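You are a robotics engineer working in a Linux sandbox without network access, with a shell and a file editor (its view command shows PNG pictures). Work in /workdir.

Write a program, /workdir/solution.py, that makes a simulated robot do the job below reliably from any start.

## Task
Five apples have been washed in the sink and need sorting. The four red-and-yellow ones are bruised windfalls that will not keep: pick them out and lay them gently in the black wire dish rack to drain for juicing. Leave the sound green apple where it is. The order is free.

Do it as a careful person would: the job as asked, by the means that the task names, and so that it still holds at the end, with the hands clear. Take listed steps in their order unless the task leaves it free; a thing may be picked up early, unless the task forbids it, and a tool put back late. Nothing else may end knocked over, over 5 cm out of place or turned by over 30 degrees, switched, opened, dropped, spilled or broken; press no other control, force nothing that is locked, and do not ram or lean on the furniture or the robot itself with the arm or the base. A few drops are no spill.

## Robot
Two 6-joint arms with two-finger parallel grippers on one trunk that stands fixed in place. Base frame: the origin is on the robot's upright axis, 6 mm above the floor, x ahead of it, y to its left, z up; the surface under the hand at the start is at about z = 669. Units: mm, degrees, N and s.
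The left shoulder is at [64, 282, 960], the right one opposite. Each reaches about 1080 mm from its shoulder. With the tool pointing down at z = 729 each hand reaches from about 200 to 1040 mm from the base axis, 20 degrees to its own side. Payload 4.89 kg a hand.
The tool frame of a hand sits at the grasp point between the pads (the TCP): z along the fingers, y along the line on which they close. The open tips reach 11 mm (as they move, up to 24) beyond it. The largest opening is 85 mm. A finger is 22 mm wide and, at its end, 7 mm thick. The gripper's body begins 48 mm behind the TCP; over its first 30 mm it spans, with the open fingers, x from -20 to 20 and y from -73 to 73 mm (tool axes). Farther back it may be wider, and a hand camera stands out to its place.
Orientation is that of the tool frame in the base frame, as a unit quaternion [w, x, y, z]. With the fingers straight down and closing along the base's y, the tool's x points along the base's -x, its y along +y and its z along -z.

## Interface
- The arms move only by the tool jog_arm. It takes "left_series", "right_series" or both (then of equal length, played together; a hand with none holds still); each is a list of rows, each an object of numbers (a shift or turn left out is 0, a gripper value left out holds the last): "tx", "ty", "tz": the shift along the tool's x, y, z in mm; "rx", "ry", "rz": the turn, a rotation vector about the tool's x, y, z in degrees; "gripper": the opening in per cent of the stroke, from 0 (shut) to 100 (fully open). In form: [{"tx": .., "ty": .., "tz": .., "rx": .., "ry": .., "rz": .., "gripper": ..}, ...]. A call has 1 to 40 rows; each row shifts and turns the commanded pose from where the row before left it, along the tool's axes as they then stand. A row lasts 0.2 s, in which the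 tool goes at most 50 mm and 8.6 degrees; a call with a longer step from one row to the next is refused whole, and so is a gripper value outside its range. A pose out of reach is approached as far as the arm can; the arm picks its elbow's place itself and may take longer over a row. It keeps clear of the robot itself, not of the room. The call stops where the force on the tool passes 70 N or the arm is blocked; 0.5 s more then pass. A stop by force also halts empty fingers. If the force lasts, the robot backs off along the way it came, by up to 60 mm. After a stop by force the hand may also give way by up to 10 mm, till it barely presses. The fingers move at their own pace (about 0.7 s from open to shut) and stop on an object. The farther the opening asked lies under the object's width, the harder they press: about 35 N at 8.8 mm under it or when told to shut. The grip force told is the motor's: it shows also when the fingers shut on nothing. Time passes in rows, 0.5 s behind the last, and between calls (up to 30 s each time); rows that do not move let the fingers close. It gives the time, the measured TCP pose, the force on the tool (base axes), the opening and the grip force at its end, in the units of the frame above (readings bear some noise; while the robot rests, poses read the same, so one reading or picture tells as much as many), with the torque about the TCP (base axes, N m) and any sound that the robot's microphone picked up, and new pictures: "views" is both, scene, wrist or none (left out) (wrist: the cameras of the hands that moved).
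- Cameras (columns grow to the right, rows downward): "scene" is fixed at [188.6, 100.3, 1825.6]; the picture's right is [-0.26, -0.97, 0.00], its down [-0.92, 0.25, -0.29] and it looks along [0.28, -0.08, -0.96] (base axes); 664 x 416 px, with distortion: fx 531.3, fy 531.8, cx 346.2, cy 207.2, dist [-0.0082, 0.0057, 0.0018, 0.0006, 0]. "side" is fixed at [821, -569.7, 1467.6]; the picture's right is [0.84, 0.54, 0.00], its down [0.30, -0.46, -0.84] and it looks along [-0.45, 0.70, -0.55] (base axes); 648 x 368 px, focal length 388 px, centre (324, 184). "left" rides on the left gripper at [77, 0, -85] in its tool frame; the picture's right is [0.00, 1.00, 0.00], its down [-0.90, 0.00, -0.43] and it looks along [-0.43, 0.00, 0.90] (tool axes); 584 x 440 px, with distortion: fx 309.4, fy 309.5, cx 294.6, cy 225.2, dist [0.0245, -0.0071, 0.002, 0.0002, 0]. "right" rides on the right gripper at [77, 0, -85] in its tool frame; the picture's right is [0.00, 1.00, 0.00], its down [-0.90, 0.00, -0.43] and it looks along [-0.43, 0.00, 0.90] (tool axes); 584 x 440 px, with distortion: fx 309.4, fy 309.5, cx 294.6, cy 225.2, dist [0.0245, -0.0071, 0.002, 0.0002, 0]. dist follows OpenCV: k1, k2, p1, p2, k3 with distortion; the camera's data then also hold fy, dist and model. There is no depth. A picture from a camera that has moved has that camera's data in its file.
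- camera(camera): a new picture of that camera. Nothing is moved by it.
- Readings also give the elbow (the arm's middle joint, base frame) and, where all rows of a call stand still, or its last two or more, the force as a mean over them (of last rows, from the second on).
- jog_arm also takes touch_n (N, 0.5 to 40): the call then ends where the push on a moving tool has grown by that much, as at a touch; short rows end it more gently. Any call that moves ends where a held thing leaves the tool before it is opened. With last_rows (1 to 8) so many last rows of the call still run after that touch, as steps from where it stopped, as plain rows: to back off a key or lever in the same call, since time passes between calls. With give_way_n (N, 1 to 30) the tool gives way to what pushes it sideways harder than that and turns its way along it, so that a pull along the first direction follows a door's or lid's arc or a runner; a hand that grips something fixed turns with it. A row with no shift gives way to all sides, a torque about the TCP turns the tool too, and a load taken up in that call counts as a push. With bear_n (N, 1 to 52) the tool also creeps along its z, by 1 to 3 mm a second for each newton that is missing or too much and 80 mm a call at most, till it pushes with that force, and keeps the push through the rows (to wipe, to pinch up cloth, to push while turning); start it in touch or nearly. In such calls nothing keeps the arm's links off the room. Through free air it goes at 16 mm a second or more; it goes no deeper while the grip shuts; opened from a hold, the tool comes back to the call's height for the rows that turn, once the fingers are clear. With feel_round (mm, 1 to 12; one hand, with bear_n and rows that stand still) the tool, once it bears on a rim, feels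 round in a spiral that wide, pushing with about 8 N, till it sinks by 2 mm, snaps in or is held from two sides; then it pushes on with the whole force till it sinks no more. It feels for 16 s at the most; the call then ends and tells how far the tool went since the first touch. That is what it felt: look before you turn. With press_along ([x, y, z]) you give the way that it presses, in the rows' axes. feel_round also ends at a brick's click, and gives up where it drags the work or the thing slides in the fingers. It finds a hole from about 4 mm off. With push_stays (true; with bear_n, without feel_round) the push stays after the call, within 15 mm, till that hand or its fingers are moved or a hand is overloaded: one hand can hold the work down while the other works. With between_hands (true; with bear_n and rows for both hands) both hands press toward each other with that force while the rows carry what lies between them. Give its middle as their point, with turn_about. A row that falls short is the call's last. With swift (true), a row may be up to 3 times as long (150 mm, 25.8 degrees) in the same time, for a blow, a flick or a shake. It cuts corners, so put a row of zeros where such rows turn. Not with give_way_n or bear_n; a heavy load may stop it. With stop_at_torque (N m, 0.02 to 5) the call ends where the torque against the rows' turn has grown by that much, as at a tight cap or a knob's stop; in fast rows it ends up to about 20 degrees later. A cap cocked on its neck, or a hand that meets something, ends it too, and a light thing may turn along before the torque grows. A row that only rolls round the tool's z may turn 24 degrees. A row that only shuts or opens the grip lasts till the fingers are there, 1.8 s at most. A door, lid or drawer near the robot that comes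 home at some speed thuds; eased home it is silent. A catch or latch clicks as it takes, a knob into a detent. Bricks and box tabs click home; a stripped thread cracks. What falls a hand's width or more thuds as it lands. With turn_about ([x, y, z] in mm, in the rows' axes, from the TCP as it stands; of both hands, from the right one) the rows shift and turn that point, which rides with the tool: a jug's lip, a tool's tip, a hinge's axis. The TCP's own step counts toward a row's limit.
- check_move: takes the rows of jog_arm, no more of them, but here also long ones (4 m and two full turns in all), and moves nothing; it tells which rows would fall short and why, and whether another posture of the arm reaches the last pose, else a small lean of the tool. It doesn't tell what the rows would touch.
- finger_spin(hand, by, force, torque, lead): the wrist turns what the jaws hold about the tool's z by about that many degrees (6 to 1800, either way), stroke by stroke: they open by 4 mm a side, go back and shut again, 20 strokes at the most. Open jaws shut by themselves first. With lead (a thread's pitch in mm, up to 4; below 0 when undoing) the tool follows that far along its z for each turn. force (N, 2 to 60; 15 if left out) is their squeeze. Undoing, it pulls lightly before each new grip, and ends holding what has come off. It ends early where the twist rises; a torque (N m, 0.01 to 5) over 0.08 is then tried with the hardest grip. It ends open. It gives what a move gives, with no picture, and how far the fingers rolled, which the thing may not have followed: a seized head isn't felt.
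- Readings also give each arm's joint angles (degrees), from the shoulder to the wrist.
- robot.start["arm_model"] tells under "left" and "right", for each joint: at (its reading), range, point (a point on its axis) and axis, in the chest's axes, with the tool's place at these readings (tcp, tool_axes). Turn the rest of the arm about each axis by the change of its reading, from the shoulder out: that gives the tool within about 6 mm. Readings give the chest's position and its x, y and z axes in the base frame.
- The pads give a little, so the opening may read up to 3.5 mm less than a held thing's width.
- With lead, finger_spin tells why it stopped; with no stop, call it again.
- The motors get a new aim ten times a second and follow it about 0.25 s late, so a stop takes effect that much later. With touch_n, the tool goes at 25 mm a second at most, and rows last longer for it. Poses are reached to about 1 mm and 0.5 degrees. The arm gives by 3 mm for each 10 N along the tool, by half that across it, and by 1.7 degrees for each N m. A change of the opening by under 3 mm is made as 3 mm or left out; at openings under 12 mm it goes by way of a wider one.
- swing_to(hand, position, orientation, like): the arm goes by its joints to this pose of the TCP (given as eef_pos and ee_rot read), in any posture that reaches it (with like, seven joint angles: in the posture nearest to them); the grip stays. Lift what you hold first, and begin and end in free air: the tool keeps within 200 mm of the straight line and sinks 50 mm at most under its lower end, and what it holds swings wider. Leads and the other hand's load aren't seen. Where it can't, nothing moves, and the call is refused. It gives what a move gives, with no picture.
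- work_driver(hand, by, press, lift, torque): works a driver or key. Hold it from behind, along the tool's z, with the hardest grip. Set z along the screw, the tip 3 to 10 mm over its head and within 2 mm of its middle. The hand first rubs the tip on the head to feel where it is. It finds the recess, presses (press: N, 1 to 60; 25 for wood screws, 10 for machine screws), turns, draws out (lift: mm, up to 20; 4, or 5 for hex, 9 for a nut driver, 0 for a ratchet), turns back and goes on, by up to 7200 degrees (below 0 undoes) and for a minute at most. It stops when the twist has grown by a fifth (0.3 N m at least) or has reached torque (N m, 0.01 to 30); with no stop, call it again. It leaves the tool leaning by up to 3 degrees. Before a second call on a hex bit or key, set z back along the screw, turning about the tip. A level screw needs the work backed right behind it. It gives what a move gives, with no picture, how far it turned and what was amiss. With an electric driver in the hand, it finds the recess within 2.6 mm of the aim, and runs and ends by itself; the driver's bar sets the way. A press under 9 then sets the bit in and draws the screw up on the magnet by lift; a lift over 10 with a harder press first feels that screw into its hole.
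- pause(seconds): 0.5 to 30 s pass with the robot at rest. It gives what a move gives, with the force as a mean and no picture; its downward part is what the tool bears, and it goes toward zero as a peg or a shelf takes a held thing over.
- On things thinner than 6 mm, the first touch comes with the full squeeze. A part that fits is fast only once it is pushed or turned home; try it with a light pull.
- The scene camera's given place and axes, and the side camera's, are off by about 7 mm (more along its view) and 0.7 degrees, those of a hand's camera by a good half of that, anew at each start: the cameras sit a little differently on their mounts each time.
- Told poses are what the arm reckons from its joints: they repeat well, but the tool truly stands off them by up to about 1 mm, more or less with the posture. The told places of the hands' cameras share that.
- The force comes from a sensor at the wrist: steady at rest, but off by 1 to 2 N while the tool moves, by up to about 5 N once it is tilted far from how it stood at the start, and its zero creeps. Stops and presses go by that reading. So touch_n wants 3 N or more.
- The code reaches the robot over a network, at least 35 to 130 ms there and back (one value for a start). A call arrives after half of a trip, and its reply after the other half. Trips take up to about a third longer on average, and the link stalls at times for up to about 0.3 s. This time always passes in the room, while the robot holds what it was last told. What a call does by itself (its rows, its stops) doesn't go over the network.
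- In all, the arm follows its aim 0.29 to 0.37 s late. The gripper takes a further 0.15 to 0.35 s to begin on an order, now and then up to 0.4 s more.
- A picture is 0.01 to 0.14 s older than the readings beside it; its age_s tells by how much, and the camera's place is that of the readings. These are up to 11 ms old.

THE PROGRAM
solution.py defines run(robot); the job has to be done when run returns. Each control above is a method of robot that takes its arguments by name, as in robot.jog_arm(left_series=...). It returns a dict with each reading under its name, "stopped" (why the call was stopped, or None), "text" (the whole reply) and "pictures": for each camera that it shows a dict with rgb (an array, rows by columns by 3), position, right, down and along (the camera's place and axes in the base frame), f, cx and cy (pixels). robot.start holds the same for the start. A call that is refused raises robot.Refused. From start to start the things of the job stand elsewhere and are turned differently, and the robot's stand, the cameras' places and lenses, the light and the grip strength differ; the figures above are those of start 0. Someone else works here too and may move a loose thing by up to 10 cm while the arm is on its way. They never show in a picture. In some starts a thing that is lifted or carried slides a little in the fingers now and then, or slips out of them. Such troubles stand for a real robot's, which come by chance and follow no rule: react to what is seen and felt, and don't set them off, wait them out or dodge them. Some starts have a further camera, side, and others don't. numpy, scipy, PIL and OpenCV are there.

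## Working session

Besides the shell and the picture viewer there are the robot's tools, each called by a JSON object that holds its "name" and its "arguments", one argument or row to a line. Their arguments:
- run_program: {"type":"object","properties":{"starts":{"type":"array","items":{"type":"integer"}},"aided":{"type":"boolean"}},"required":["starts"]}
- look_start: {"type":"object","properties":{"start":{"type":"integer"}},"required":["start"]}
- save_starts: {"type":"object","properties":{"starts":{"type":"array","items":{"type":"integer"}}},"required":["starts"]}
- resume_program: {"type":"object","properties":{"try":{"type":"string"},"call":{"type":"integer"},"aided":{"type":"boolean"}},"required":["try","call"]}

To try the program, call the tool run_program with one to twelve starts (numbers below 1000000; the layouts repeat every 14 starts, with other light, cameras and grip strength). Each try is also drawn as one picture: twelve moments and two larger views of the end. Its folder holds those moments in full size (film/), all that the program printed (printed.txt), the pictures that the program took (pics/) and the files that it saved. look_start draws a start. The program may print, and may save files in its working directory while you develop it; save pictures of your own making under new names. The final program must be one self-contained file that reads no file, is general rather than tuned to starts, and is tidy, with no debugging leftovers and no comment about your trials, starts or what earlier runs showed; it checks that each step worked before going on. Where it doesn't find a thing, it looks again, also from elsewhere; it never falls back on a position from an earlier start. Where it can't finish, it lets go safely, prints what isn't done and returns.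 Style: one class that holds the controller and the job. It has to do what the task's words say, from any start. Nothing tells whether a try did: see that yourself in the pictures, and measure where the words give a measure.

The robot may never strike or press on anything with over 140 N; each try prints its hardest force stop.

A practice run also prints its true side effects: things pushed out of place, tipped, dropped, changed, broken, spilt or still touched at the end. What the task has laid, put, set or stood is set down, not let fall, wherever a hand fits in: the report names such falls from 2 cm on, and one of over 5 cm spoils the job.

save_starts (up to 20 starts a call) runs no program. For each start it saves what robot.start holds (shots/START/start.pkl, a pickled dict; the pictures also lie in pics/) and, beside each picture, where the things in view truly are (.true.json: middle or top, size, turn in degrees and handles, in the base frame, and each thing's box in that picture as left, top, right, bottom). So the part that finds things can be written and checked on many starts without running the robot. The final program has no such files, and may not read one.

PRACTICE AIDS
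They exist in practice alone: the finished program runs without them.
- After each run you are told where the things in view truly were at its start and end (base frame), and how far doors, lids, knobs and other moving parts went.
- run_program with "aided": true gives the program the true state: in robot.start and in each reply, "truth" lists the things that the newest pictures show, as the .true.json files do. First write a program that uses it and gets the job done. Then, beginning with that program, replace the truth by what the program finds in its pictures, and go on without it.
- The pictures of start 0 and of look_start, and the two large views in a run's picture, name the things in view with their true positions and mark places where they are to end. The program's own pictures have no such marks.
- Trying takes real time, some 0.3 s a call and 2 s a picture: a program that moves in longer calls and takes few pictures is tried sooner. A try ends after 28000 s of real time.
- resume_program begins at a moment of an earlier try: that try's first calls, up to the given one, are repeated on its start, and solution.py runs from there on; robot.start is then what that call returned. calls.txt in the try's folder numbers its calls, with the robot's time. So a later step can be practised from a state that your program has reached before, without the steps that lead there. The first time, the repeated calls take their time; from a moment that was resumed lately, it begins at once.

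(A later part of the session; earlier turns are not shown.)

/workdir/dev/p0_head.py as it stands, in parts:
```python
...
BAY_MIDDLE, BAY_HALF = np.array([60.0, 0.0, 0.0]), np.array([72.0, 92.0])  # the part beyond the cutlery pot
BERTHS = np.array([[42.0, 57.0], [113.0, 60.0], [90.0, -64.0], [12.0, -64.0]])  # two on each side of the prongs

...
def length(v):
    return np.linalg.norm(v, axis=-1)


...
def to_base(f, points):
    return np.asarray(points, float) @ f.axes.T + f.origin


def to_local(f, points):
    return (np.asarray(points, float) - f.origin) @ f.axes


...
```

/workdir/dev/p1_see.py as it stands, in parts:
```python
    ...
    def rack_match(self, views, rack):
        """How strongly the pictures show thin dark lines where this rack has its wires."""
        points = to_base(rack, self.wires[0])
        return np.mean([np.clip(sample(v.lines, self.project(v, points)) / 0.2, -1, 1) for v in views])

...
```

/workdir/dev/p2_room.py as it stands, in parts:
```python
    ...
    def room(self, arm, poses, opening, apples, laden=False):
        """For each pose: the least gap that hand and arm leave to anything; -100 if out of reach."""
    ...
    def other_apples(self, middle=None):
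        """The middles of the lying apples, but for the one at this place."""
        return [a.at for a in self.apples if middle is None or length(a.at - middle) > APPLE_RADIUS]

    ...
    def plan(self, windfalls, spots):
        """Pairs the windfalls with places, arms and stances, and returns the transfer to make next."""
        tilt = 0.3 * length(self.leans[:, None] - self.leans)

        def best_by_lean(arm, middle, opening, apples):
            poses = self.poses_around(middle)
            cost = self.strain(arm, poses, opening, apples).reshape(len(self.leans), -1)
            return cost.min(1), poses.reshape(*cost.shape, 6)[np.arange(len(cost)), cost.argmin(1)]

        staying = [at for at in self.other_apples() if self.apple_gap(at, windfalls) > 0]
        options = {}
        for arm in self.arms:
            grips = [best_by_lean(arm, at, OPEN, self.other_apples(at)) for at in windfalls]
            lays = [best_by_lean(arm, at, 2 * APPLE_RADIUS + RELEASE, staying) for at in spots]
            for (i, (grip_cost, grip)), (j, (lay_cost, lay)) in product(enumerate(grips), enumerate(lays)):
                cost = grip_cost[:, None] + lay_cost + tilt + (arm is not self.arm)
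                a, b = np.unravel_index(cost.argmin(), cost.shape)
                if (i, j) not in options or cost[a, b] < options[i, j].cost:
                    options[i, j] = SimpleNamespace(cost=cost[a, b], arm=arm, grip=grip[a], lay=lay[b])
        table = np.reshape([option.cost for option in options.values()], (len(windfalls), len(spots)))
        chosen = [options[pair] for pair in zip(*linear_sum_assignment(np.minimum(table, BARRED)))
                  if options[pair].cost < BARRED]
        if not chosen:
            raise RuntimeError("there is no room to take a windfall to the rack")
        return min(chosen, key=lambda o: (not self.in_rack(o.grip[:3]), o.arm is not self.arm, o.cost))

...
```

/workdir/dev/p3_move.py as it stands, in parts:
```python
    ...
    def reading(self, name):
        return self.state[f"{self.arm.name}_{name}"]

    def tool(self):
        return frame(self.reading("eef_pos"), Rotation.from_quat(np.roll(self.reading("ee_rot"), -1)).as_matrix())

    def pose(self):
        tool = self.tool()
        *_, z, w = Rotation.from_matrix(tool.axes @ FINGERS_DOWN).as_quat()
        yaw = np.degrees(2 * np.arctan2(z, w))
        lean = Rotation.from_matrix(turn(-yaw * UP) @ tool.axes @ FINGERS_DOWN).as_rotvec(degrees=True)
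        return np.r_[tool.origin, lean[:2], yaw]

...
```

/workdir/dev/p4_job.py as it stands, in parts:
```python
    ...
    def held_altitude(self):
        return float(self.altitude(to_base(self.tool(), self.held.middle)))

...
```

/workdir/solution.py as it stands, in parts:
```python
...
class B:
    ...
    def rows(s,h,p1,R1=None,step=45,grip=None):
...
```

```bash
        A.apples=[a for a in A.apples if length(a.at-o.grip[:3])>5]
        rs=[np.array([A.room(o.arm,backed(p[None],b),op,A.other_apples(),b>0)[0] for b in (0,15,40,70,100,135)]) for p,op in((o.grip,80),(o.lay,73))]
        print(o.arm.name[0],round(o.cost,1),to_local(A.sink,o.grip[:3])[:2],o.grip[3:],rs[0],to_local(A.rack,o.lay[:3])[:2],o.lay[3:],rs[1],round(time.time()-t,1))
        A.apples.append(SimpleNamespace(at=o.lay[:3],green=False))
E
export OMP_NUM_THREADS=1 OPENBLAS_NUM_THREADS=1; python tplan.py 15 16 17 18 19 20 > o1.txt & python tplan.py 21 23 24 25 26 27 > o2.txt; wait; cat o1.txt o2.txt
```

```text
== 15 [-115.  305.  188.]
l 4.1 [ 97. -75.] [ -5.   5. -50.] [16. 18. 20. 22. 25. 39.] [ 90. -64.] [-5.  5. 80.] [13. 18. 28. 38. 58. 85.] 9.9
l 7.6 [103.  43.] [ 10.  10. -10.] [17. 21. 21. 27. 47. 54.] [113.  60.] [ 10.  10. -40.] [ 5. 12. 18. 25. 42. 68.] 6.6
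r 8.1 [-127.    5.] [-10.   5. -50.] [11. 16. 22. 33. 44. 55.] [ 12. -64.] [-10.   5.  30.] [ 8. 13. 14. 24. 32. 49.] 4.3
r 9.6 [-109.  -81.] [  -5.  -10. -110.] [17. 21. 30. 40. 48. 58.] [42. 57.] [ -5. -10. 130.] [ 6.  7.  9. 16. 26. 54.] 2.0
== 16 [-108.  322.  187.]
l 3.4 [-88. -43.] [  5.   5. -60.] [17. 21. 36. 39. 43. 55.] [ 90. -64.] [   5.    5. -110.] [13. 19. 26. 30. 46. 73.] 9.1
r 8.4 [125.  56.] [  5. -15. -20.] [16. 20. 22. 25. 28. 45.] [113.  60.] [  5. -15.  20.] [ 6. 13. 21. 33. 54. 73.] 5.9
r 7.6 [132. -67.] [-15.  -5.  10.] [11. 21. 26. 36. 31. 34.] [ 12. -64.] [-15.  -5.  40.] [ 6. 13. 19. 24. 36. 35.] 4.2
r 9.8 [ 14. -84.] [  0. -15. -80.] [19. 18. 21. 33. 45. 51.] [42. 57.] [  0. -15. 140.] [ 6.  7. 11. 21. 35. 61.] 1.9
== 17 [ 18. 302. 187.]
l 10.4 [ 59. -20.] [  0.  25. -80.] [15. 20. 12. 11. 13. 35.] [42. 57.] [ 0. 25. 50.] [ 6. 11. 19. 29. 44. 72.] 8.5
r 4.8 [-113.  -81.] [   0.  -10. -130.] [18. 20. 27. 34. 41. 53.] [ 12. -64.] [  0. -10. -20.] [16. 17. 29. 44. 48. 64.] 6.8
r 11.0 [68. 64.] [10. -5. 80.] [13. 21. 42. 38. 33. 32.] [113.  60.] [10. -5. 50.] [ 3.  7. 11. 27. 49. 69.] 3.7
r 11.5 [-71.  83.] [  5. -10.  70.] [18. 23. 28. 26. 24. 24.] [ 90. -64.] [  5. -10.  40.] [ 3.  8. 10. 26. 46. 76.] 1.7
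== 18 [-121.  286.  179.]
l 8.0 [ 40. -80.] [ 5. 25. 40.] [12. 20. 28. 38. 48. 46.] [42. 57.] [  5.  25. -60.] [ 6. 12. 21. 30. 44. 70.] 9.3
r 2.9 [91. 30.] [ 0.  0. 20.] [21. 21. 46. 49. 41. 36.] [ 12. -64.] [ 0.  0. 60.] [17. 19. 32. 40. 54. 70.] 7.0
r 10.4 [-123.   83.] [ 15. -10.  60.] [10. 14. 21. 27. 27. 32.] [113.  60.] [ 15. -10.   0.] [ 5.  9. 17. 24. 41. 70.] 3.4
r 12.0 [-110.  -81.] [ -5.   0. -60.] [13. 16. 21. 25. 31. 42.] [ 90. -64.] [ -5.   0. 100.] [ 2.  8. 13. 26. 47. 78.] 1.8
== 19 [-18. 285. 186.]
r 4.0 [110.  80.] [ 0. -5. 60.] [16. 19. 23. 29. 35. 37.] [ 12. -64.] [ 0. -5. 80.] [17. 19. 32. 40. 57. 73.] 8.2
r 6.3 [-113.   16.] [ 0. 20. 10.] [18. 19. 39. 48. 62. 61.] [42. 57.] [  0.  20. 150.] [ 7. 14. 20. 27. 41. 68.] 5.7
r 8.3 [131. -54.] [-10.  -5.  10.] [13. 20. 25. 28. 21. 22.] [113.  60.] [-10.  -5. -30.] [ 6. 10. 18. 28. 49. 76.] 3.6
r 9.9 [-40. -80.] [ -5.  -5. -70.] [16. 20. 27. 42. 52. 54.] [ 90. -64.] [-5. -5. 60.] [ 4.  6. 19. 27. 43. 72.] 2.0
== 20 [-17. 284. 188.]
r 3.5 [-116.    6.] [  0.   0. 150.] [21. 21. 28. 37. 41. 53.] [ 12. -64.] [ 0.  0. 70.] [17. 20. 28. 35. 51. 78.] 9.5
r 6.5 [-72. -81.] [-5. 20. 50.] [17. 21. 24. 32. 48. 73.] [42. 57.] [ -5.  20. 140.] [ 8. 12. 19. 26. 42. 72.] 6.2
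r 7.8 [98. 77.] [-10. -10.  80.] [15. 23. 35. 48. 50. 45.] [113.  60.] [-10. -10. -30.] [ 5. 11. 18. 25. 42. 68.] 4.2
r 8.9 [102. -16.] [ -5. -10. -30.] [16. 20. 45. 56. 52. 55.] [ 90. -64.] [ -5. -10.  50.] [ 4.  8. 19. 26. 40. 69.] 2.4
== 21 [-18. 286. 186.]
r 3.9 [-97. -80.] [  0.  -5. -70.] [17. 21. 25. 30. 33. 50.] [ 12. -64.] [ 0. -5. 70.] [17. 19. 32. 40. 58. 74.] 8.9
r 6.7 [ 91. -73.] [ 0. 25. 90.] [19. 19. 37. 42. 47. 55.] [42. 57.] [  0.  25. 140.] [ 8. 13. 22. 32. 46. 72.] 5.5
r 7.6 [-26.  89.] [-10.  -5. 110.] [14. 21. 27. 38. 44. 45.] [113.  60.] [-10.  -5. -40.] [ 6. 10. 18. 28. 49. 76.] 3.9
r 11.4 [123.  71.] [-5. -5. 40.] [15. 17. 19. 22. 26. 31.] [ 90. -64.] [-5. -5. 50.] [ 4.  6. 19. 27. 43. 72.] 2.1
== 23 [-17. 285. 187.]
r 3.3 [75. 69.] [ 0. -5. 70.] [22. 23. 36. 47. 47. 46.] [ 12. -64.] [ 0. -5. 80.] [17. 19. 32. 40. 58. 74.] 8.9
r 7.2 [112. -53.] [  0. -20. -60.] [16. 19. 26. 34. 41. 46.] [42. 57.] [  0. -20. -30.] [ 8. 13. 18. 24. 29. 19.] 6.0
r 8.3 [-104.  -80.] [-10.   0. -60.] [13. 19. 23. 36. 45. 52.] [113.  60.] [-10.   0. -30.] [ 6.  8. 15. 32. 54. 72.] 4.3
r 9.4 [-84.  82.] [ -5.  -5. 120.] [18. 22. 27. 41. 42. 42.] [ 90. -64.] [-5. -5. 60.] [ 5.  7. 20. 20. 19. 18.] 2.2
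== 24 [-126.  300.  187.]
r 3.6 [-120.   23.] [  0.   0. 140.] [20. 21. 25. 29. 33. 46.] [ 12. -64.] [ 0.  0. 70.] [17. 20. 28. 34. 52. 78.] 8.5
r 6.8 [121.  26.] [  0. -15. -30.] [20. 21. 44. 44. 43. 53.] [42. 57.] [  0. -15. -30.] [ 6. 12. 17. 23. 36. 62.] 5.5
r 8.0 [-108.  -81.] [-10.  -5. -80.] [13. 21. 30. 39. 48. 61.] [113.  60.] [-10.  -5. -30.] [ 6. 10. 18. 29. 49. 57.] 3.5
r 10.7 [-7. 87.] [ -5. -10.  90.] [19. 23. 31. 43. 52. 61.] [ 90. -64.] [ -5. -10.  50.] [ 3.  8. 19. 26. 29. 22.] 1.9
== 25 [-41. 334. 186.]
l 3.5 [100. -76.] [  5.  -5. -70.] [17. 19. 25. 39. 49. 57.] [ 90. -64.] [  5.  -5. 110.] [13. 18. 29. 38. 55. 82.] 8.9
l 6.8 [63. 24.] [  0.  20. -70.] [21. 21. 34. 52. 56. 62.] [42. 57.] [  0.  20. 150.] [ 7. 13. 21. 28. 42. 68.] 6.6
l 8.8 [-121.  -81.] [-10.  -5. -90.] [ 9. 14. 21. 30. 41. 53.] [113.  60.] [-10.  -5. -30.] [ 6. 10. 18. 29. 49. 76.] 3.8
r 7.3 [-120.   79.] [  5. -10. 130.] [15. 19. 25. 30. 36. 49.] [ 12. -64.] [  5. -10.  50.] [ 9. 10. 16. 28. 34. 52.] 2.2
== 26 [-18. 286. 187.]
l 7.3 [-91. -43.] [  0.  15. -40.] [17. 21. 29. 28. 26. 39.] [42. 57.] [  0.  15. 150.] [ 8. 11. 16. 21. 34. 63.] 8.4
r 3.3 [114.  59.] [ 0.  0. 50.] [19. 21. 25. 28. 32. 40.] [ 12. -64.] [ 0.  0. 80.] [17. 20. 28. 35. 52. 79.] 6.2
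r 8.9 [106. -33.] [-10.   0.  10.] [12. 20. 35. 43. 40. 39.] [113.  60.] [-10.   0. -30.] [ 5.  8. 14. 26. 28. 33.] 4.1
r 11.8 [-117.   53.] [  5. -20. 130.] [16. 21. 35. 46. 39. 32.] [ 90. -64.] [  5. -20.  60.] [ 3.  7. 16. 28. 33. 32.] 2.0
== 27 [-172.  323.  177.]
l 3.2 [119. -23.] [  0.   0. -20.] [18. 18. 24. 33. 39. 51.] [ 12. -64.] [  0.   0. 160.] [14. 19. 28. 33. 50. 59.] 8.1
l 8.2 [-8. 85.] [  5. -20. 120.] [13. 19. 23. 36. 57. 73.] [113.  60.] [  5. -20. -60.] [ 6. 12. 21. 34. 55. 77.] 5.4
r 11.3 [-107.  -80.] [ -5.  -5. -80.] [17. 21. 25. 32. 39. 54.] [42. 57.] [ -5.  -5. 130.] [ 4.  7. 12. 24. 37. 36.] 3.5
r 12.4 [-106.   80.] [  0. -15. 130.] [20. 21. 34. 44. 52. 56.] [ 90. -64.] [  0. -15. 140.] [ 3.  6. 17. 23. 35. 36.] 1.6
```

```bash
cd /workdir/dev; python - <<'E'
s=open('main.py').read()
def rep(a,b):
    global s
    assert s.count(a)==1,(a,s.count(a))
    s=s.replace(a,b)
rep("[12.0, -64.0]","[6.0, -64.0]")
rep("SimpleNamespace(cost=cost[a, b], arm=arm, grip=grip[a], lay=lay[b])","SimpleNamespace(cost=cost[a, b], tight=lay_cost[b], arm=arm, grip=grip[a], lay=lay[b])")
rep("o.arm is not self.arm, o.cost))","o.arm is not self.arm, -o.tight))")
open('main.py','w').write(s)
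E
rm p0_head.py p1_see.py p2_room.py p3_move.py p4_job.py
cat > log.py <<'E'


import pickle, time
np.set_printoptions(precision=1, suppress=True, linewidth=220)
class Spy:
    def __init__(s, r): s.r=r; s.start=r.start; s.Refused=r.Refused; s.shots=[]; s.truth=[]
    def jog_arm(s, **k): return s.r.jog_arm(**k)
    def pause(s, **k): return s.r.pause(**k)
    def check_move(s, **k): return s.r.check_move(**k)
    def camera(s, camera):
        r=s.r.camera(camera=camera); s.truth=r.get('truth') or []
        s.shots.append(dict(cam=camera,pic=r['pictures'][camera],truth=s.truth)); return r
class Logged(AppleSorter):
    def look(s):
        v=super().look(); v.truth=s.robot.truth; v.n=len(s.robot.shots)-1
        s.robot.shots[-1].update(state={k:x for k,x in s.state.items() if k!='pictures'},mount=s.arm.mount.copy(),sink=s.sink,rack=s.rack,pot=s.pot,held=bool(s.held))
        return v
    def terr(s,v,at):
        t=np.array([t['centre'] for t in v.truth if 'apple' in t['name']]).reshape(-1,3)
        return at-t[length(t-at).argmin()]-[0,0,4.5] if len(t) else ''
    def rerr(s,v):
        tr=[t for t in v.truth if 'top' in t and 'rack' in t['name']]; r=s.rack
        yaw=np.degrees(np.arctan2(r.axes[1,0],r.axes[0,0]))
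        return np.r_[r.origin,yaw,np.degrees(np.arccos(r.axes[2,2]))],(np.r_[to_base(r,[60,0,0])-tr[0]['top'],(yaw-tr[0]['yaw']+180)%360-180] if tr else '')
    def note_apples(s,v):
        r=super().note_apples(v)
        print('   pic',v.n,' '.join(f"{'G' if a.green else 'w'}{a.at.round()}{s.terr(v,a.at)}/{a.whole:.2f}/{length(a.at-a.eye)/a.distance:.2f}" for a in r))
        if s.held: print('     held',s.held.middle,s.held.seen,'alt',round(s.held_altitude(),1),s.terr(v,to_base(s.tool(),s.held.middle)))
        return r
    def follow(s,c,step,**o):
        r=super().follow(c,step,**o)
        print(f"  {s.state['clock']} {s.arm.name[0]} go",len(c),c[-1],s.pose()[:3]-c[-1][:3],s.reading('wrist_force'),s.reading('grip_width'),s.reading('grip_force'),'' if r else f"!!SHORT {s.state['stopped']}")
        return r
    def jog(s,rows,**o):
        super().jog(rows,**o)
        if 'tx' not in rows[0]: print('    jog',rows[0],s.reading('eef_pos'),s.state.get(s.arm.name+'_mean force'),s.reading('grip_width'),s.reading('grip_force'),s.state['stopped'] or '')
    def measure_rack(s):
        v=super().measure_rack(); print(' RACK',*s.rerr(v[1]),round(s.rack_match(v,s.rack),2),'pot',s.pot.origin,'mount',s.arm.mount); return v
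    def rack_stays(s,v):
        r=super().rack_stays(v); print('   stays',v.n,r if r else '!!NO',*s.rerr(v),round(s.rack_match([v],s.rack),2)); return r
    def plan(s,w,sp):
        o=super().plan(w,sp); print('PLAN',len(w),o.arm.name,round(o.cost,1),o.grip,to_local(s.rack,o.lay[:3]),o.lay[3:]); return o
    def plan_lay(s,w):
        o=super().plan_lay(w); print(' LAY',to_local(s.rack,o[:3]),o,s.room(s.arm,o[None],73,s.other_apples())); return o
    def fit_sink(s,v,a):
        r=super().fit_sink(v,a); print(' SINK',len(v),len(a),r and (r.origin,np.degrees(np.arctan2(r.axes[1,0],r.axes[0,0])).round(1))); return r
def run(robot):
    a=Logged(Spy(robot))
    try: a.run()
    finally:
        print('END',a.state['clock'],[to_local(a.rack,x.at).round() for x in a.apples if not x.green])
        pickle.dump(a.robot.shots,open('shots.pkl','wb'))
E
cat main.py log.py > ../solution.py
```

```text
(no output)
```

{"name": "run_program", "arguments": {
  "starts": [7,0],
  "aided": true
}}

```text
start 7: the program ran to its end; ended at 334 s after 135 calls; force stops 0; side effects: none; picture: runs/005_start7/film.png
truly, at the start (base frame, mm): windfall apple middle [529.0, -73.0, 696.0], turned -173.0 degrees; dish rack top [499.0, 129.0, 853.0], turned 174.0 degrees; windfall apple middle [440.0, -232.0, 696.0], turned 174.0 degrees; windfall apple middle [675.0, -106.0, 696.0], turned -125.0 degrees; windfall apple middle [628.0, -246.0, 696.0], turned 72.0 degrees; cutlery pot middle [597.0, 58.0, 903.0], turned -178.0 degrees; dish rack middle [559.0, 122.0, 881.0], turned 174.0 degrees; swivel spout middle [699.0, -424.0, 1081.0], turned to 0.0 degrees (shut -50.0, open 30.0); sponge pot middle [810.0, 165.0, 880.0], turned 174.0 degrees
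truly, at the end (base frame, mm): windfall apple middle [560.0, 188.0, 884.0], turned 171.0 degrees; dish rack top [499.0, 129.0, 853.0], turned 174.0 degrees; windfall apple middle [440.0, 75.0, 884.0], turned 144.0 degrees; windfall apple middle [476.0, 195.0, 884.0], turned -46.0 degrees; windfall apple middle [512.0, 69.0, 884.0], turned 99.0 degrees
truly, parts that move: swivel spout turns from -50 (shut) to 30 (open) degrees: 0 at the start, 0 to 0 on the way, 0 at the end; tap lever turns from 0 (shut) to 50 (open) degrees: -0 at the start, -0 to -0 on the way, -0 at the end
524. -160.  700.][ 0.5 -0.4 -1.3]/0.47/1.02
     held [ 0.   0.  -0.1] [ 0.9  0.2 -0. ] alt 0.0 [-0.   0.3 -0.3]
  288.9 r go 1 [527.1 -98.6 832.7   5.  -10.   60. ] [ 0.3 -0.2 -0.2] [0.1, -0.3, -2.2] 64.8 16.2 
  293.8 r go 3 [ 549.2  162.8 1020.8    5.   -10.    40. ] [-0.5  1.3 -1.3] [0.2, -0.4, -2.1] 64.0 11.6 
   stays 35 True [558.5 122.2 852.9 173.6   0.1] [-0.1 -0.1 -0.1 -0.4] 0.35
   pic 35 w[477. 195. 888.][ 0.6  0.2 -0.3]/1.00/1.02
     held [0.8 0.3 0.3] [1.6 0.5 0.3] alt 130.8 [-1.1 -0.1 -0.4]
 LAY [  5.3 -64.3  35.9] [560.5 186.8 888.6   5.  -10.   40. ] [9.6]
  298.6 r go 3 [ 550.1  162.7 1021.1    5.   -10.    40. ] [-0.1 -0.   0.1] [0.4, -0.3, -2.1] 64.0 10.4 
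  304.5 r go 1 [558.9 183.2 908.2   5.  -10.   40. ] [ 0.4 -0.7  0.1] [-0.2, -0.3, -1.2] 64.0 10.9 
  307.9 r go 1 [560.3 186.2 891.6   5.  -10.   40. ] [-0.7  0.7  0.4] [0.5, -0.3, -1.6] 64.0 11.1 
   pic 36 w[477. 194. 888.][ 0.6 -0.6 -0.3]/0.65/1.00
     held [0.2 0.3 0.7] [1.  0.4 0.7] alt 3.1 [-0.7  0.1 -0.2]
    jog {'tz': 0.0} [559.6, 187.0, 891.7] [0.38, -0.41, -1.58] 64.0 11.0 
    jog {'tz': 1.0} [559.7, 186.6, 890.9] [0.35, -0.4, -1.57] 64.0 11.0 
    jog {'tz': 1.0} [559.7, 186.9, 889.4] [0.33, -0.39, -1.59] 64.0 11.3 
    jog {'tz': 1.0} [559.8, 186.9, 889.0] [0.31, -0.36, -1.57] 64.0 10.8 
    jog {'tz': 1.0} [560.8, 187.5, 888.6] [0.16, -0.33, 0.41] 64.0 11.6 
    jog {'gripper': 84.23529411764704} [560.6, 187.5, 888.1] [0.37, -0.52, 0.32] 72.0 0.0 
  319.7 r go 1 [557.1 179.4 932.2   5.  -10.1  40.1] [ 0.3 -0.  -0.5] [-0.2, 0.0, -0.8] 72.0 0.1 
  321.7 r go 1 [ 550.   163.3 1020.5    5.   -10.1   40.1] [-0.6  0.2  0.8] [0.3, -0.2, -1.0] 72.0 0.1 
  324.5 r go 3 [ 549.8  143.2 1134.5    0.    10.    40. ] [ 0.5  0.3 -0.7] [0.9, -0.3, -0.7] 72.0 0.1 
   stays 37 True [558.5 122.5 853.  173.6   0.1] [-0.1  0.1 -0.1 -0.4] 0.68
   pic 37 w[440.  75. 888.][-0.1  0.1 -0.2]/1.00/1.01 w[561. 188. 888.][ 0.8  0.3 -0.1]/1.00/1.03 G[ 524. -161.  700.][  11.9 -230.1 -188.4]/1.00/1.01 w[512.  69. 889.][-0.   0.3  0.1]/0.98/1.00 w[477. 196. 888.][ 0.9  0.5 -0.3]/0.97/1.03
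  328.8 r go 3 [ 594.6 -145.1 1032.9    0.    15.    20. ] [1.3 0.1 0.2] [0.8, -0.1, -0.3] 72.0 0.1 
   pic 38 G[ 524. -161.  700.][ 1.2 -0.5 -1.5]/1.00/1.00
  333.6 r go 3 [ 280. -620. 1250.    0.    0.    0.] [-1.4  0.3  0.1] [0.7, 0.2, -1.0] 72.0 0.0 
Done: the four windfalls lie in the dish rack.
END 333.6 [array([113.,  60.,  35.]), array([  5., -66.,  36.]), array([40., 58., 36.]), array([ 89., -64.,  35.])]

start 0: the program ran to its end; ended at 377 s after 139 calls; force stops 0; side effects: none; picture: runs/005_start0/film.png
truly, at the start (base frame, mm): windfall apple middle [441.0, 89.0, 699.0], turned -175.0 degrees; dish rack top [565.0, 343.0, 856.0], turned 13.0 degrees; windfall apple middle [456.0, -71.0, 699.0], turned -175.0 degrees; windfall apple middle [639.0, 102.0, 700.0], turned 3.0 degrees; windfall apple middle [695.0, 1.0, 699.0], turned -148.0 degrees; swivel spout middle [774.0, -205.0, 1084.0], turned to 0.0 degrees (shut -50.0, open 30.0); cutlery pot middle [449.0, 377.0, 907.0], turned 21.0 degrees; dish rack middle [507.0, 329.0, 885.0], turned 13.0 degrees
truly, at the end (base frame, mm): windfall apple middle [609.0, 290.0, 887.0], turned 145.0 degrees; dish rack top [565.0, 343.0, 856.0], turned 13.0 degrees; windfall apple middle [602.0, 414.0, 887.0], turned 95.0 degrees; windfall apple middle [529.0, 271.0, 888.0], turned -48.0 degrees; windfall apple middle [535.0, 396.0, 887.0], turned -48.0 degrees
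truly, parts that move: swivel spout turns from -50 (shut) to 30 (open) degrees: 0 at the start, 0 to 0 on the way, 0 at the end; tap lever turns from 0 (shut) to 50 (open) degrees: -0 at the start, -0 to -0 on the way, -0 at the end; gas bottle valve turns from 0 (shut) to 180 (open) degrees: 0 at the start, 0 to 0 on the way, 0 at the end
37.4 r go 4 [ 509.1  276.1 1133.5   -5.    -5.   120. ] [ 0.5 -0.1  1. ] [-0.5, -0.5, -1.3] 67.6 14.2 
 RACK [507.4 328.6 855.2  13.7   0.3] [ 0.7 -0.2 -0.9  0.7] 0.53 pot [-44.  62.   0.] mount [ 3.5  0.3 13.7  0.3  0.3 -0.2]
   pic 36 G[525.  16. 707.][ -84.  -274.  -184.5]/1.00/1.01 w[603. 414. 890.][ 0.6  0.2 -1.1]/0.70/1.00
     held [-0.3  0.   0.2] [-1.8 -0.4  4. ] alt 243.4 [ 48.4 -37.7   2.8]
   pic 37 w[535. 395. 891.][ 0.2 -0.9 -1. ]/0.95/1.00 w[602. 415. 890.][ 0.   1.  -1.3]/0.95/1.01 w[610. 289. 891.][ 0.7 -0.5 -0.7]/0.65/1.04
     held [-0.3  0.   0.2] [-1.8 -0.4  4. ] alt 243.4 [-47.6  32.3  17.8]
   pic 38 w[610. 290. 891.][ 1.   0.4 -0.5]/1.00/1.02 w[602. 415. 890.][-0.1  1.4 -1.2]/0.83/1.03 w[536. 394. 890.][ 1.2 -1.9 -1.2]/0.65/0.98
     held [ 0.  -0.6  0.9] [-1.5 -1.   4.7] alt 242.8 [ 2.1 -3.7  1.2]
 LAY [  5.5 -63.6  36.3] [527.8 268.3 891.7  -5.    0.   70. ] [10.9]
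  345.2 r go 3 [ 516.7  272.3 1026.2   -5.     0.    70. ] [ 0.5 -0.4 -0.1] [-0.2, 0.1, -0.3] 67.6 14.7 
  350.9 r go 1 [526.1 268.9 911.7  -5.    0.   70. ] [ 0.8  0.5 -0.7] [0.0, -1.1, -1.0] 67.6 14.5 
  354.3 r go 1 [527.5 268.4 894.7  -5.    0.   70. ] [ 0.4 -0.5  0.4] [-0.4, 0.3, -1.9] 67.6 14.5 
   pic 39 
     held [-1.   0.4  0.6] [-2.5 -0.   4.4] alt 3.5 [-1.1 -2.1  2. ]
    jog {'tz': 0.0} [528.0, 267.9, 895.1] [-0.4, 0.43, -1.9] 67.6 14.1 
    jog {'tz': 1.0} [528.0, 268.0, 895.0] [-0.48, 0.63, 0.99] 67.6 15.1 
    jog {'gripper': 87.76470588235293} [527.9, 268.2, 893.7] [-0.72, 0.62, 1.43] 74.8 0.1 
  362.1 r go 1 [524.3 269.6 938.5  -5.    0.1  69.7] [ 0.1 -0.8 -0. ] [-0.3, -0.3, -0.4] 74.8 0.1 
  364.2 r go 1 [ 517.3  272.4 1025.4   -5.     0.1   69.7] [-0.7 -0.5  0.6] [-0.5, 0.1, -0.5] 74.8 0.1 
  367.1 r go 3 [ 474.9  309.  1130.   -10.    -5.    70. ] [0.1 0.3 0. ] [-0.5, 0.2, -0.7] 74.8 0.0 
   stays 40 True [507.8 328.7 854.9  13.7   0.2] [ 1.1 -0.1 -1.2  0.7] 0.57
   pic 40 w[531. 271. 891.][ 2.2  0.1 -2. ]/1.00/1.04 w[611. 290. 890.][ 2. -0. -1.]/0.97/1.02 w[536. 395. 890.][ 1.2 -0.7 -1.2]/0.67/1.01 w[602. 416. 890.][ 0.   2.  -1.4]/0.67/1.05
  371.4 r go 3 [ 603.3   58.9 1039.4    0.    15.    50. ] [ 0.9  0.4 -0.5] [-0.3, 0.2, 0.4] 74.8 0.1 
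   pic 41 G[524.  14. 707.][ 0.9 -1.9  2.5]/1.00/0.98
  377.2 r go 3 [ 280. -620. 1250.    0.    0.    0.] [1.6 0.  1.6] [-0.3, 0.2, 0.2] 74.8 0.1 
Done: the four windfalls lie in the dish rack.
END 377.2 [array([  9., -62.,  35.]), array([ 91., -62.,  36.]), array([43., 58., 36.]), array([112.,  62.,  36.])]
```

```bash
cd /workdir; for s in 7 0; do grep -E "RACK|SINK|PLAN|!!|Trying|Stopped|stays" runs/005_start$s/printed.txt | cut -c1-200; echo; done
```

```text
 SINK 2 4 (array([ 548.1, -155.1,  673.8]), np.float64(-6.0))
 RACK [558.4 122.8 850.5 173.9   0.1] [-0.3  0.1 -2.5 -0.1] 0.68 pot [-43.  59.   0.] mount [-1.  -5.2 12.   0.2 -0.3 -0. ]
 SINK 6 5 (array([ 545.9, -162.8,  664.7]), np.float64(-6.0))
   stays 6 True [558.7 122.6 850.5 173.9   0.1] [ 0.  -0.  -2.5 -0.1] 0.67
PLAN 4 right 7.9 [ 440.  -232.2  700.1   -5.    20.    50. ] [113.   60.   35.5] [-5. 20. 20.]
 RACK [558.9 122.5 852.8 173.7   0.1] [ 0.3  0.1 -0.2 -0.3] 0.79 pot [-44.  60.   0.] mount [-0.5  1.9 -8.6 -0.2  0.1 -0.2]
   stays 14 True [558.7 122.8 853.  173.7   0.4] [ 0.1  0.4 -0.3 -0.3] 0.35
   stays 16 True [559.2 122.5 852.8 173.7   0.2] [ 0.6  0.1 -0.2 -0.3] 0.75
PLAN 3 right 9.6 [ 628.6 -245.8  700.1   -5.   -15.   -70. ] [42.  57.  35.5] [ -5. -15. -40.]
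   stays 21 True [558.8 122.8 853.  173.7   0.1] [ 0.1  0.4 -0.1 -0.3] 0.47
   stays 23 True [559.2 122.4 852.9 173.7   0.1] [ 0.5  0.  -0.1 -0.3] 0.73
PLAN 2 right 3.8 [ 675.7 -106.3  700.2    5.    -5.    30. ] [ 90.  -64.   35.5] [  5.  -5. 100.]
   stays 28 True [558.4 121.8 854.1 173.6   0.6] [-0.3 -0.6  1.  -0.4] 0.38
   stays 30 True [558.5 122.5 852.9 173.7   0.1] [-0.1  0.2  0.  -0.3] 0.68
PLAN 1 right 4.8 [529.  -71.9 700.3   5.  -10.   60. ] [  6.  -64.   35.5] [  5. -10.  40.]
   stays 35 True [558.5 122.2 852.9 173.6   0.1] [-0.1 -0.1 -0.1 -0.4] 0.35
   stays 37 True [558.5 122.5 853.  173.6   0.1] [-0.1  0.1 -0.1 -0.4] 0.68

 SINK 2 5 (array([571.7,  18.6, 671. ]), np.float64(5.3))
 RACK [507.2 329.3 857.8  13.    0. ] [ 0.6 -0.1  1.7  0. ] 0.73 pot [-45.  62.   0.] mount [ 1.8 -0.5  0.   0.2 -0.2  0.3]
 SINK 6 5 (array([570. ,  19.2, 671.3]), np.float64(4.9))
   stays 6 True [507.  329.8 857.7  13.    0.2] [0.5 0.3 1.8 0. ] 0.69
PLAN 4 left 9.0 [ 455.5  -70.5  706.7  -10.    -5.  -110. ] [113.   60.   35.5] [-10.  -5. 160.]
   stays 11 True [506.4 329.2 857.6  13.    0.4] [-0.1 -0.3  1.1  0. ] 0.45
   stays 13 True [506.6 329.7 857.9  13.    0.3] [0.1 0.2 1.7 0. ] 0.74
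PLAN 3 left 9.7 [ 694.5    0.9  706.7    5.    15.  -120. ] [42.  57.  35.5] [  5.  15. -20.]
   stays 18 True [506.6 329.9 858.5  13.    0.3] [0.  0.4 2.5 0. ] 0.36
   stays 20 True [506.9 329.5 857.7  13.    0. ] [0.4 0.1 1.7 0. ] 0.66
PLAN 2 right 6.2 [442.1  88.7 706.6  -5.  -10.  140. ] [ 90.  -64.   35.5] [ -5. -10. 100.]
 RACK [507.3 328.6 855.   13.7   0.1] [ 0.6 -0.2 -1.   0.7] 0.7 pot [-44.  64.   0.] mount [ 3.5  0.3 13.7  0.3  0.3 -0.2]
   stays 28 True [507.2 327.5 854.   13.8   0.9] [ 0.4 -1.1 -2.4  0.8] 0.39
   stays 30 True [507.2 328.4 855.4  13.7   0.1] [ 0.5 -0.4 -0.6  0.7] 0.68
PLAN 1 right 4.5 [638.5 101.6 706.6  -5.    0.  120. ] [  6.  -64.   35.5] [-5.  0. 70.]
   stays 35 !!NO [507.2 328.4 855.4  13.7   0.1] [ 0.5 -0.4 -0.6  0.7] 0.35
 RACK [507.4 328.6 855.2  13.7   0.3] [ 0.7 -0.2 -0.9  0.7] 0.53 pot [-44.  62.   0.] mount [ 3.5  0.3 13.7  0.3  0.3 -0.2]
   stays 40 True [507.8 328.7 854.9  13.7   0.2] [ 1.1 -0.1 -1.2  0.7] 0.57
```

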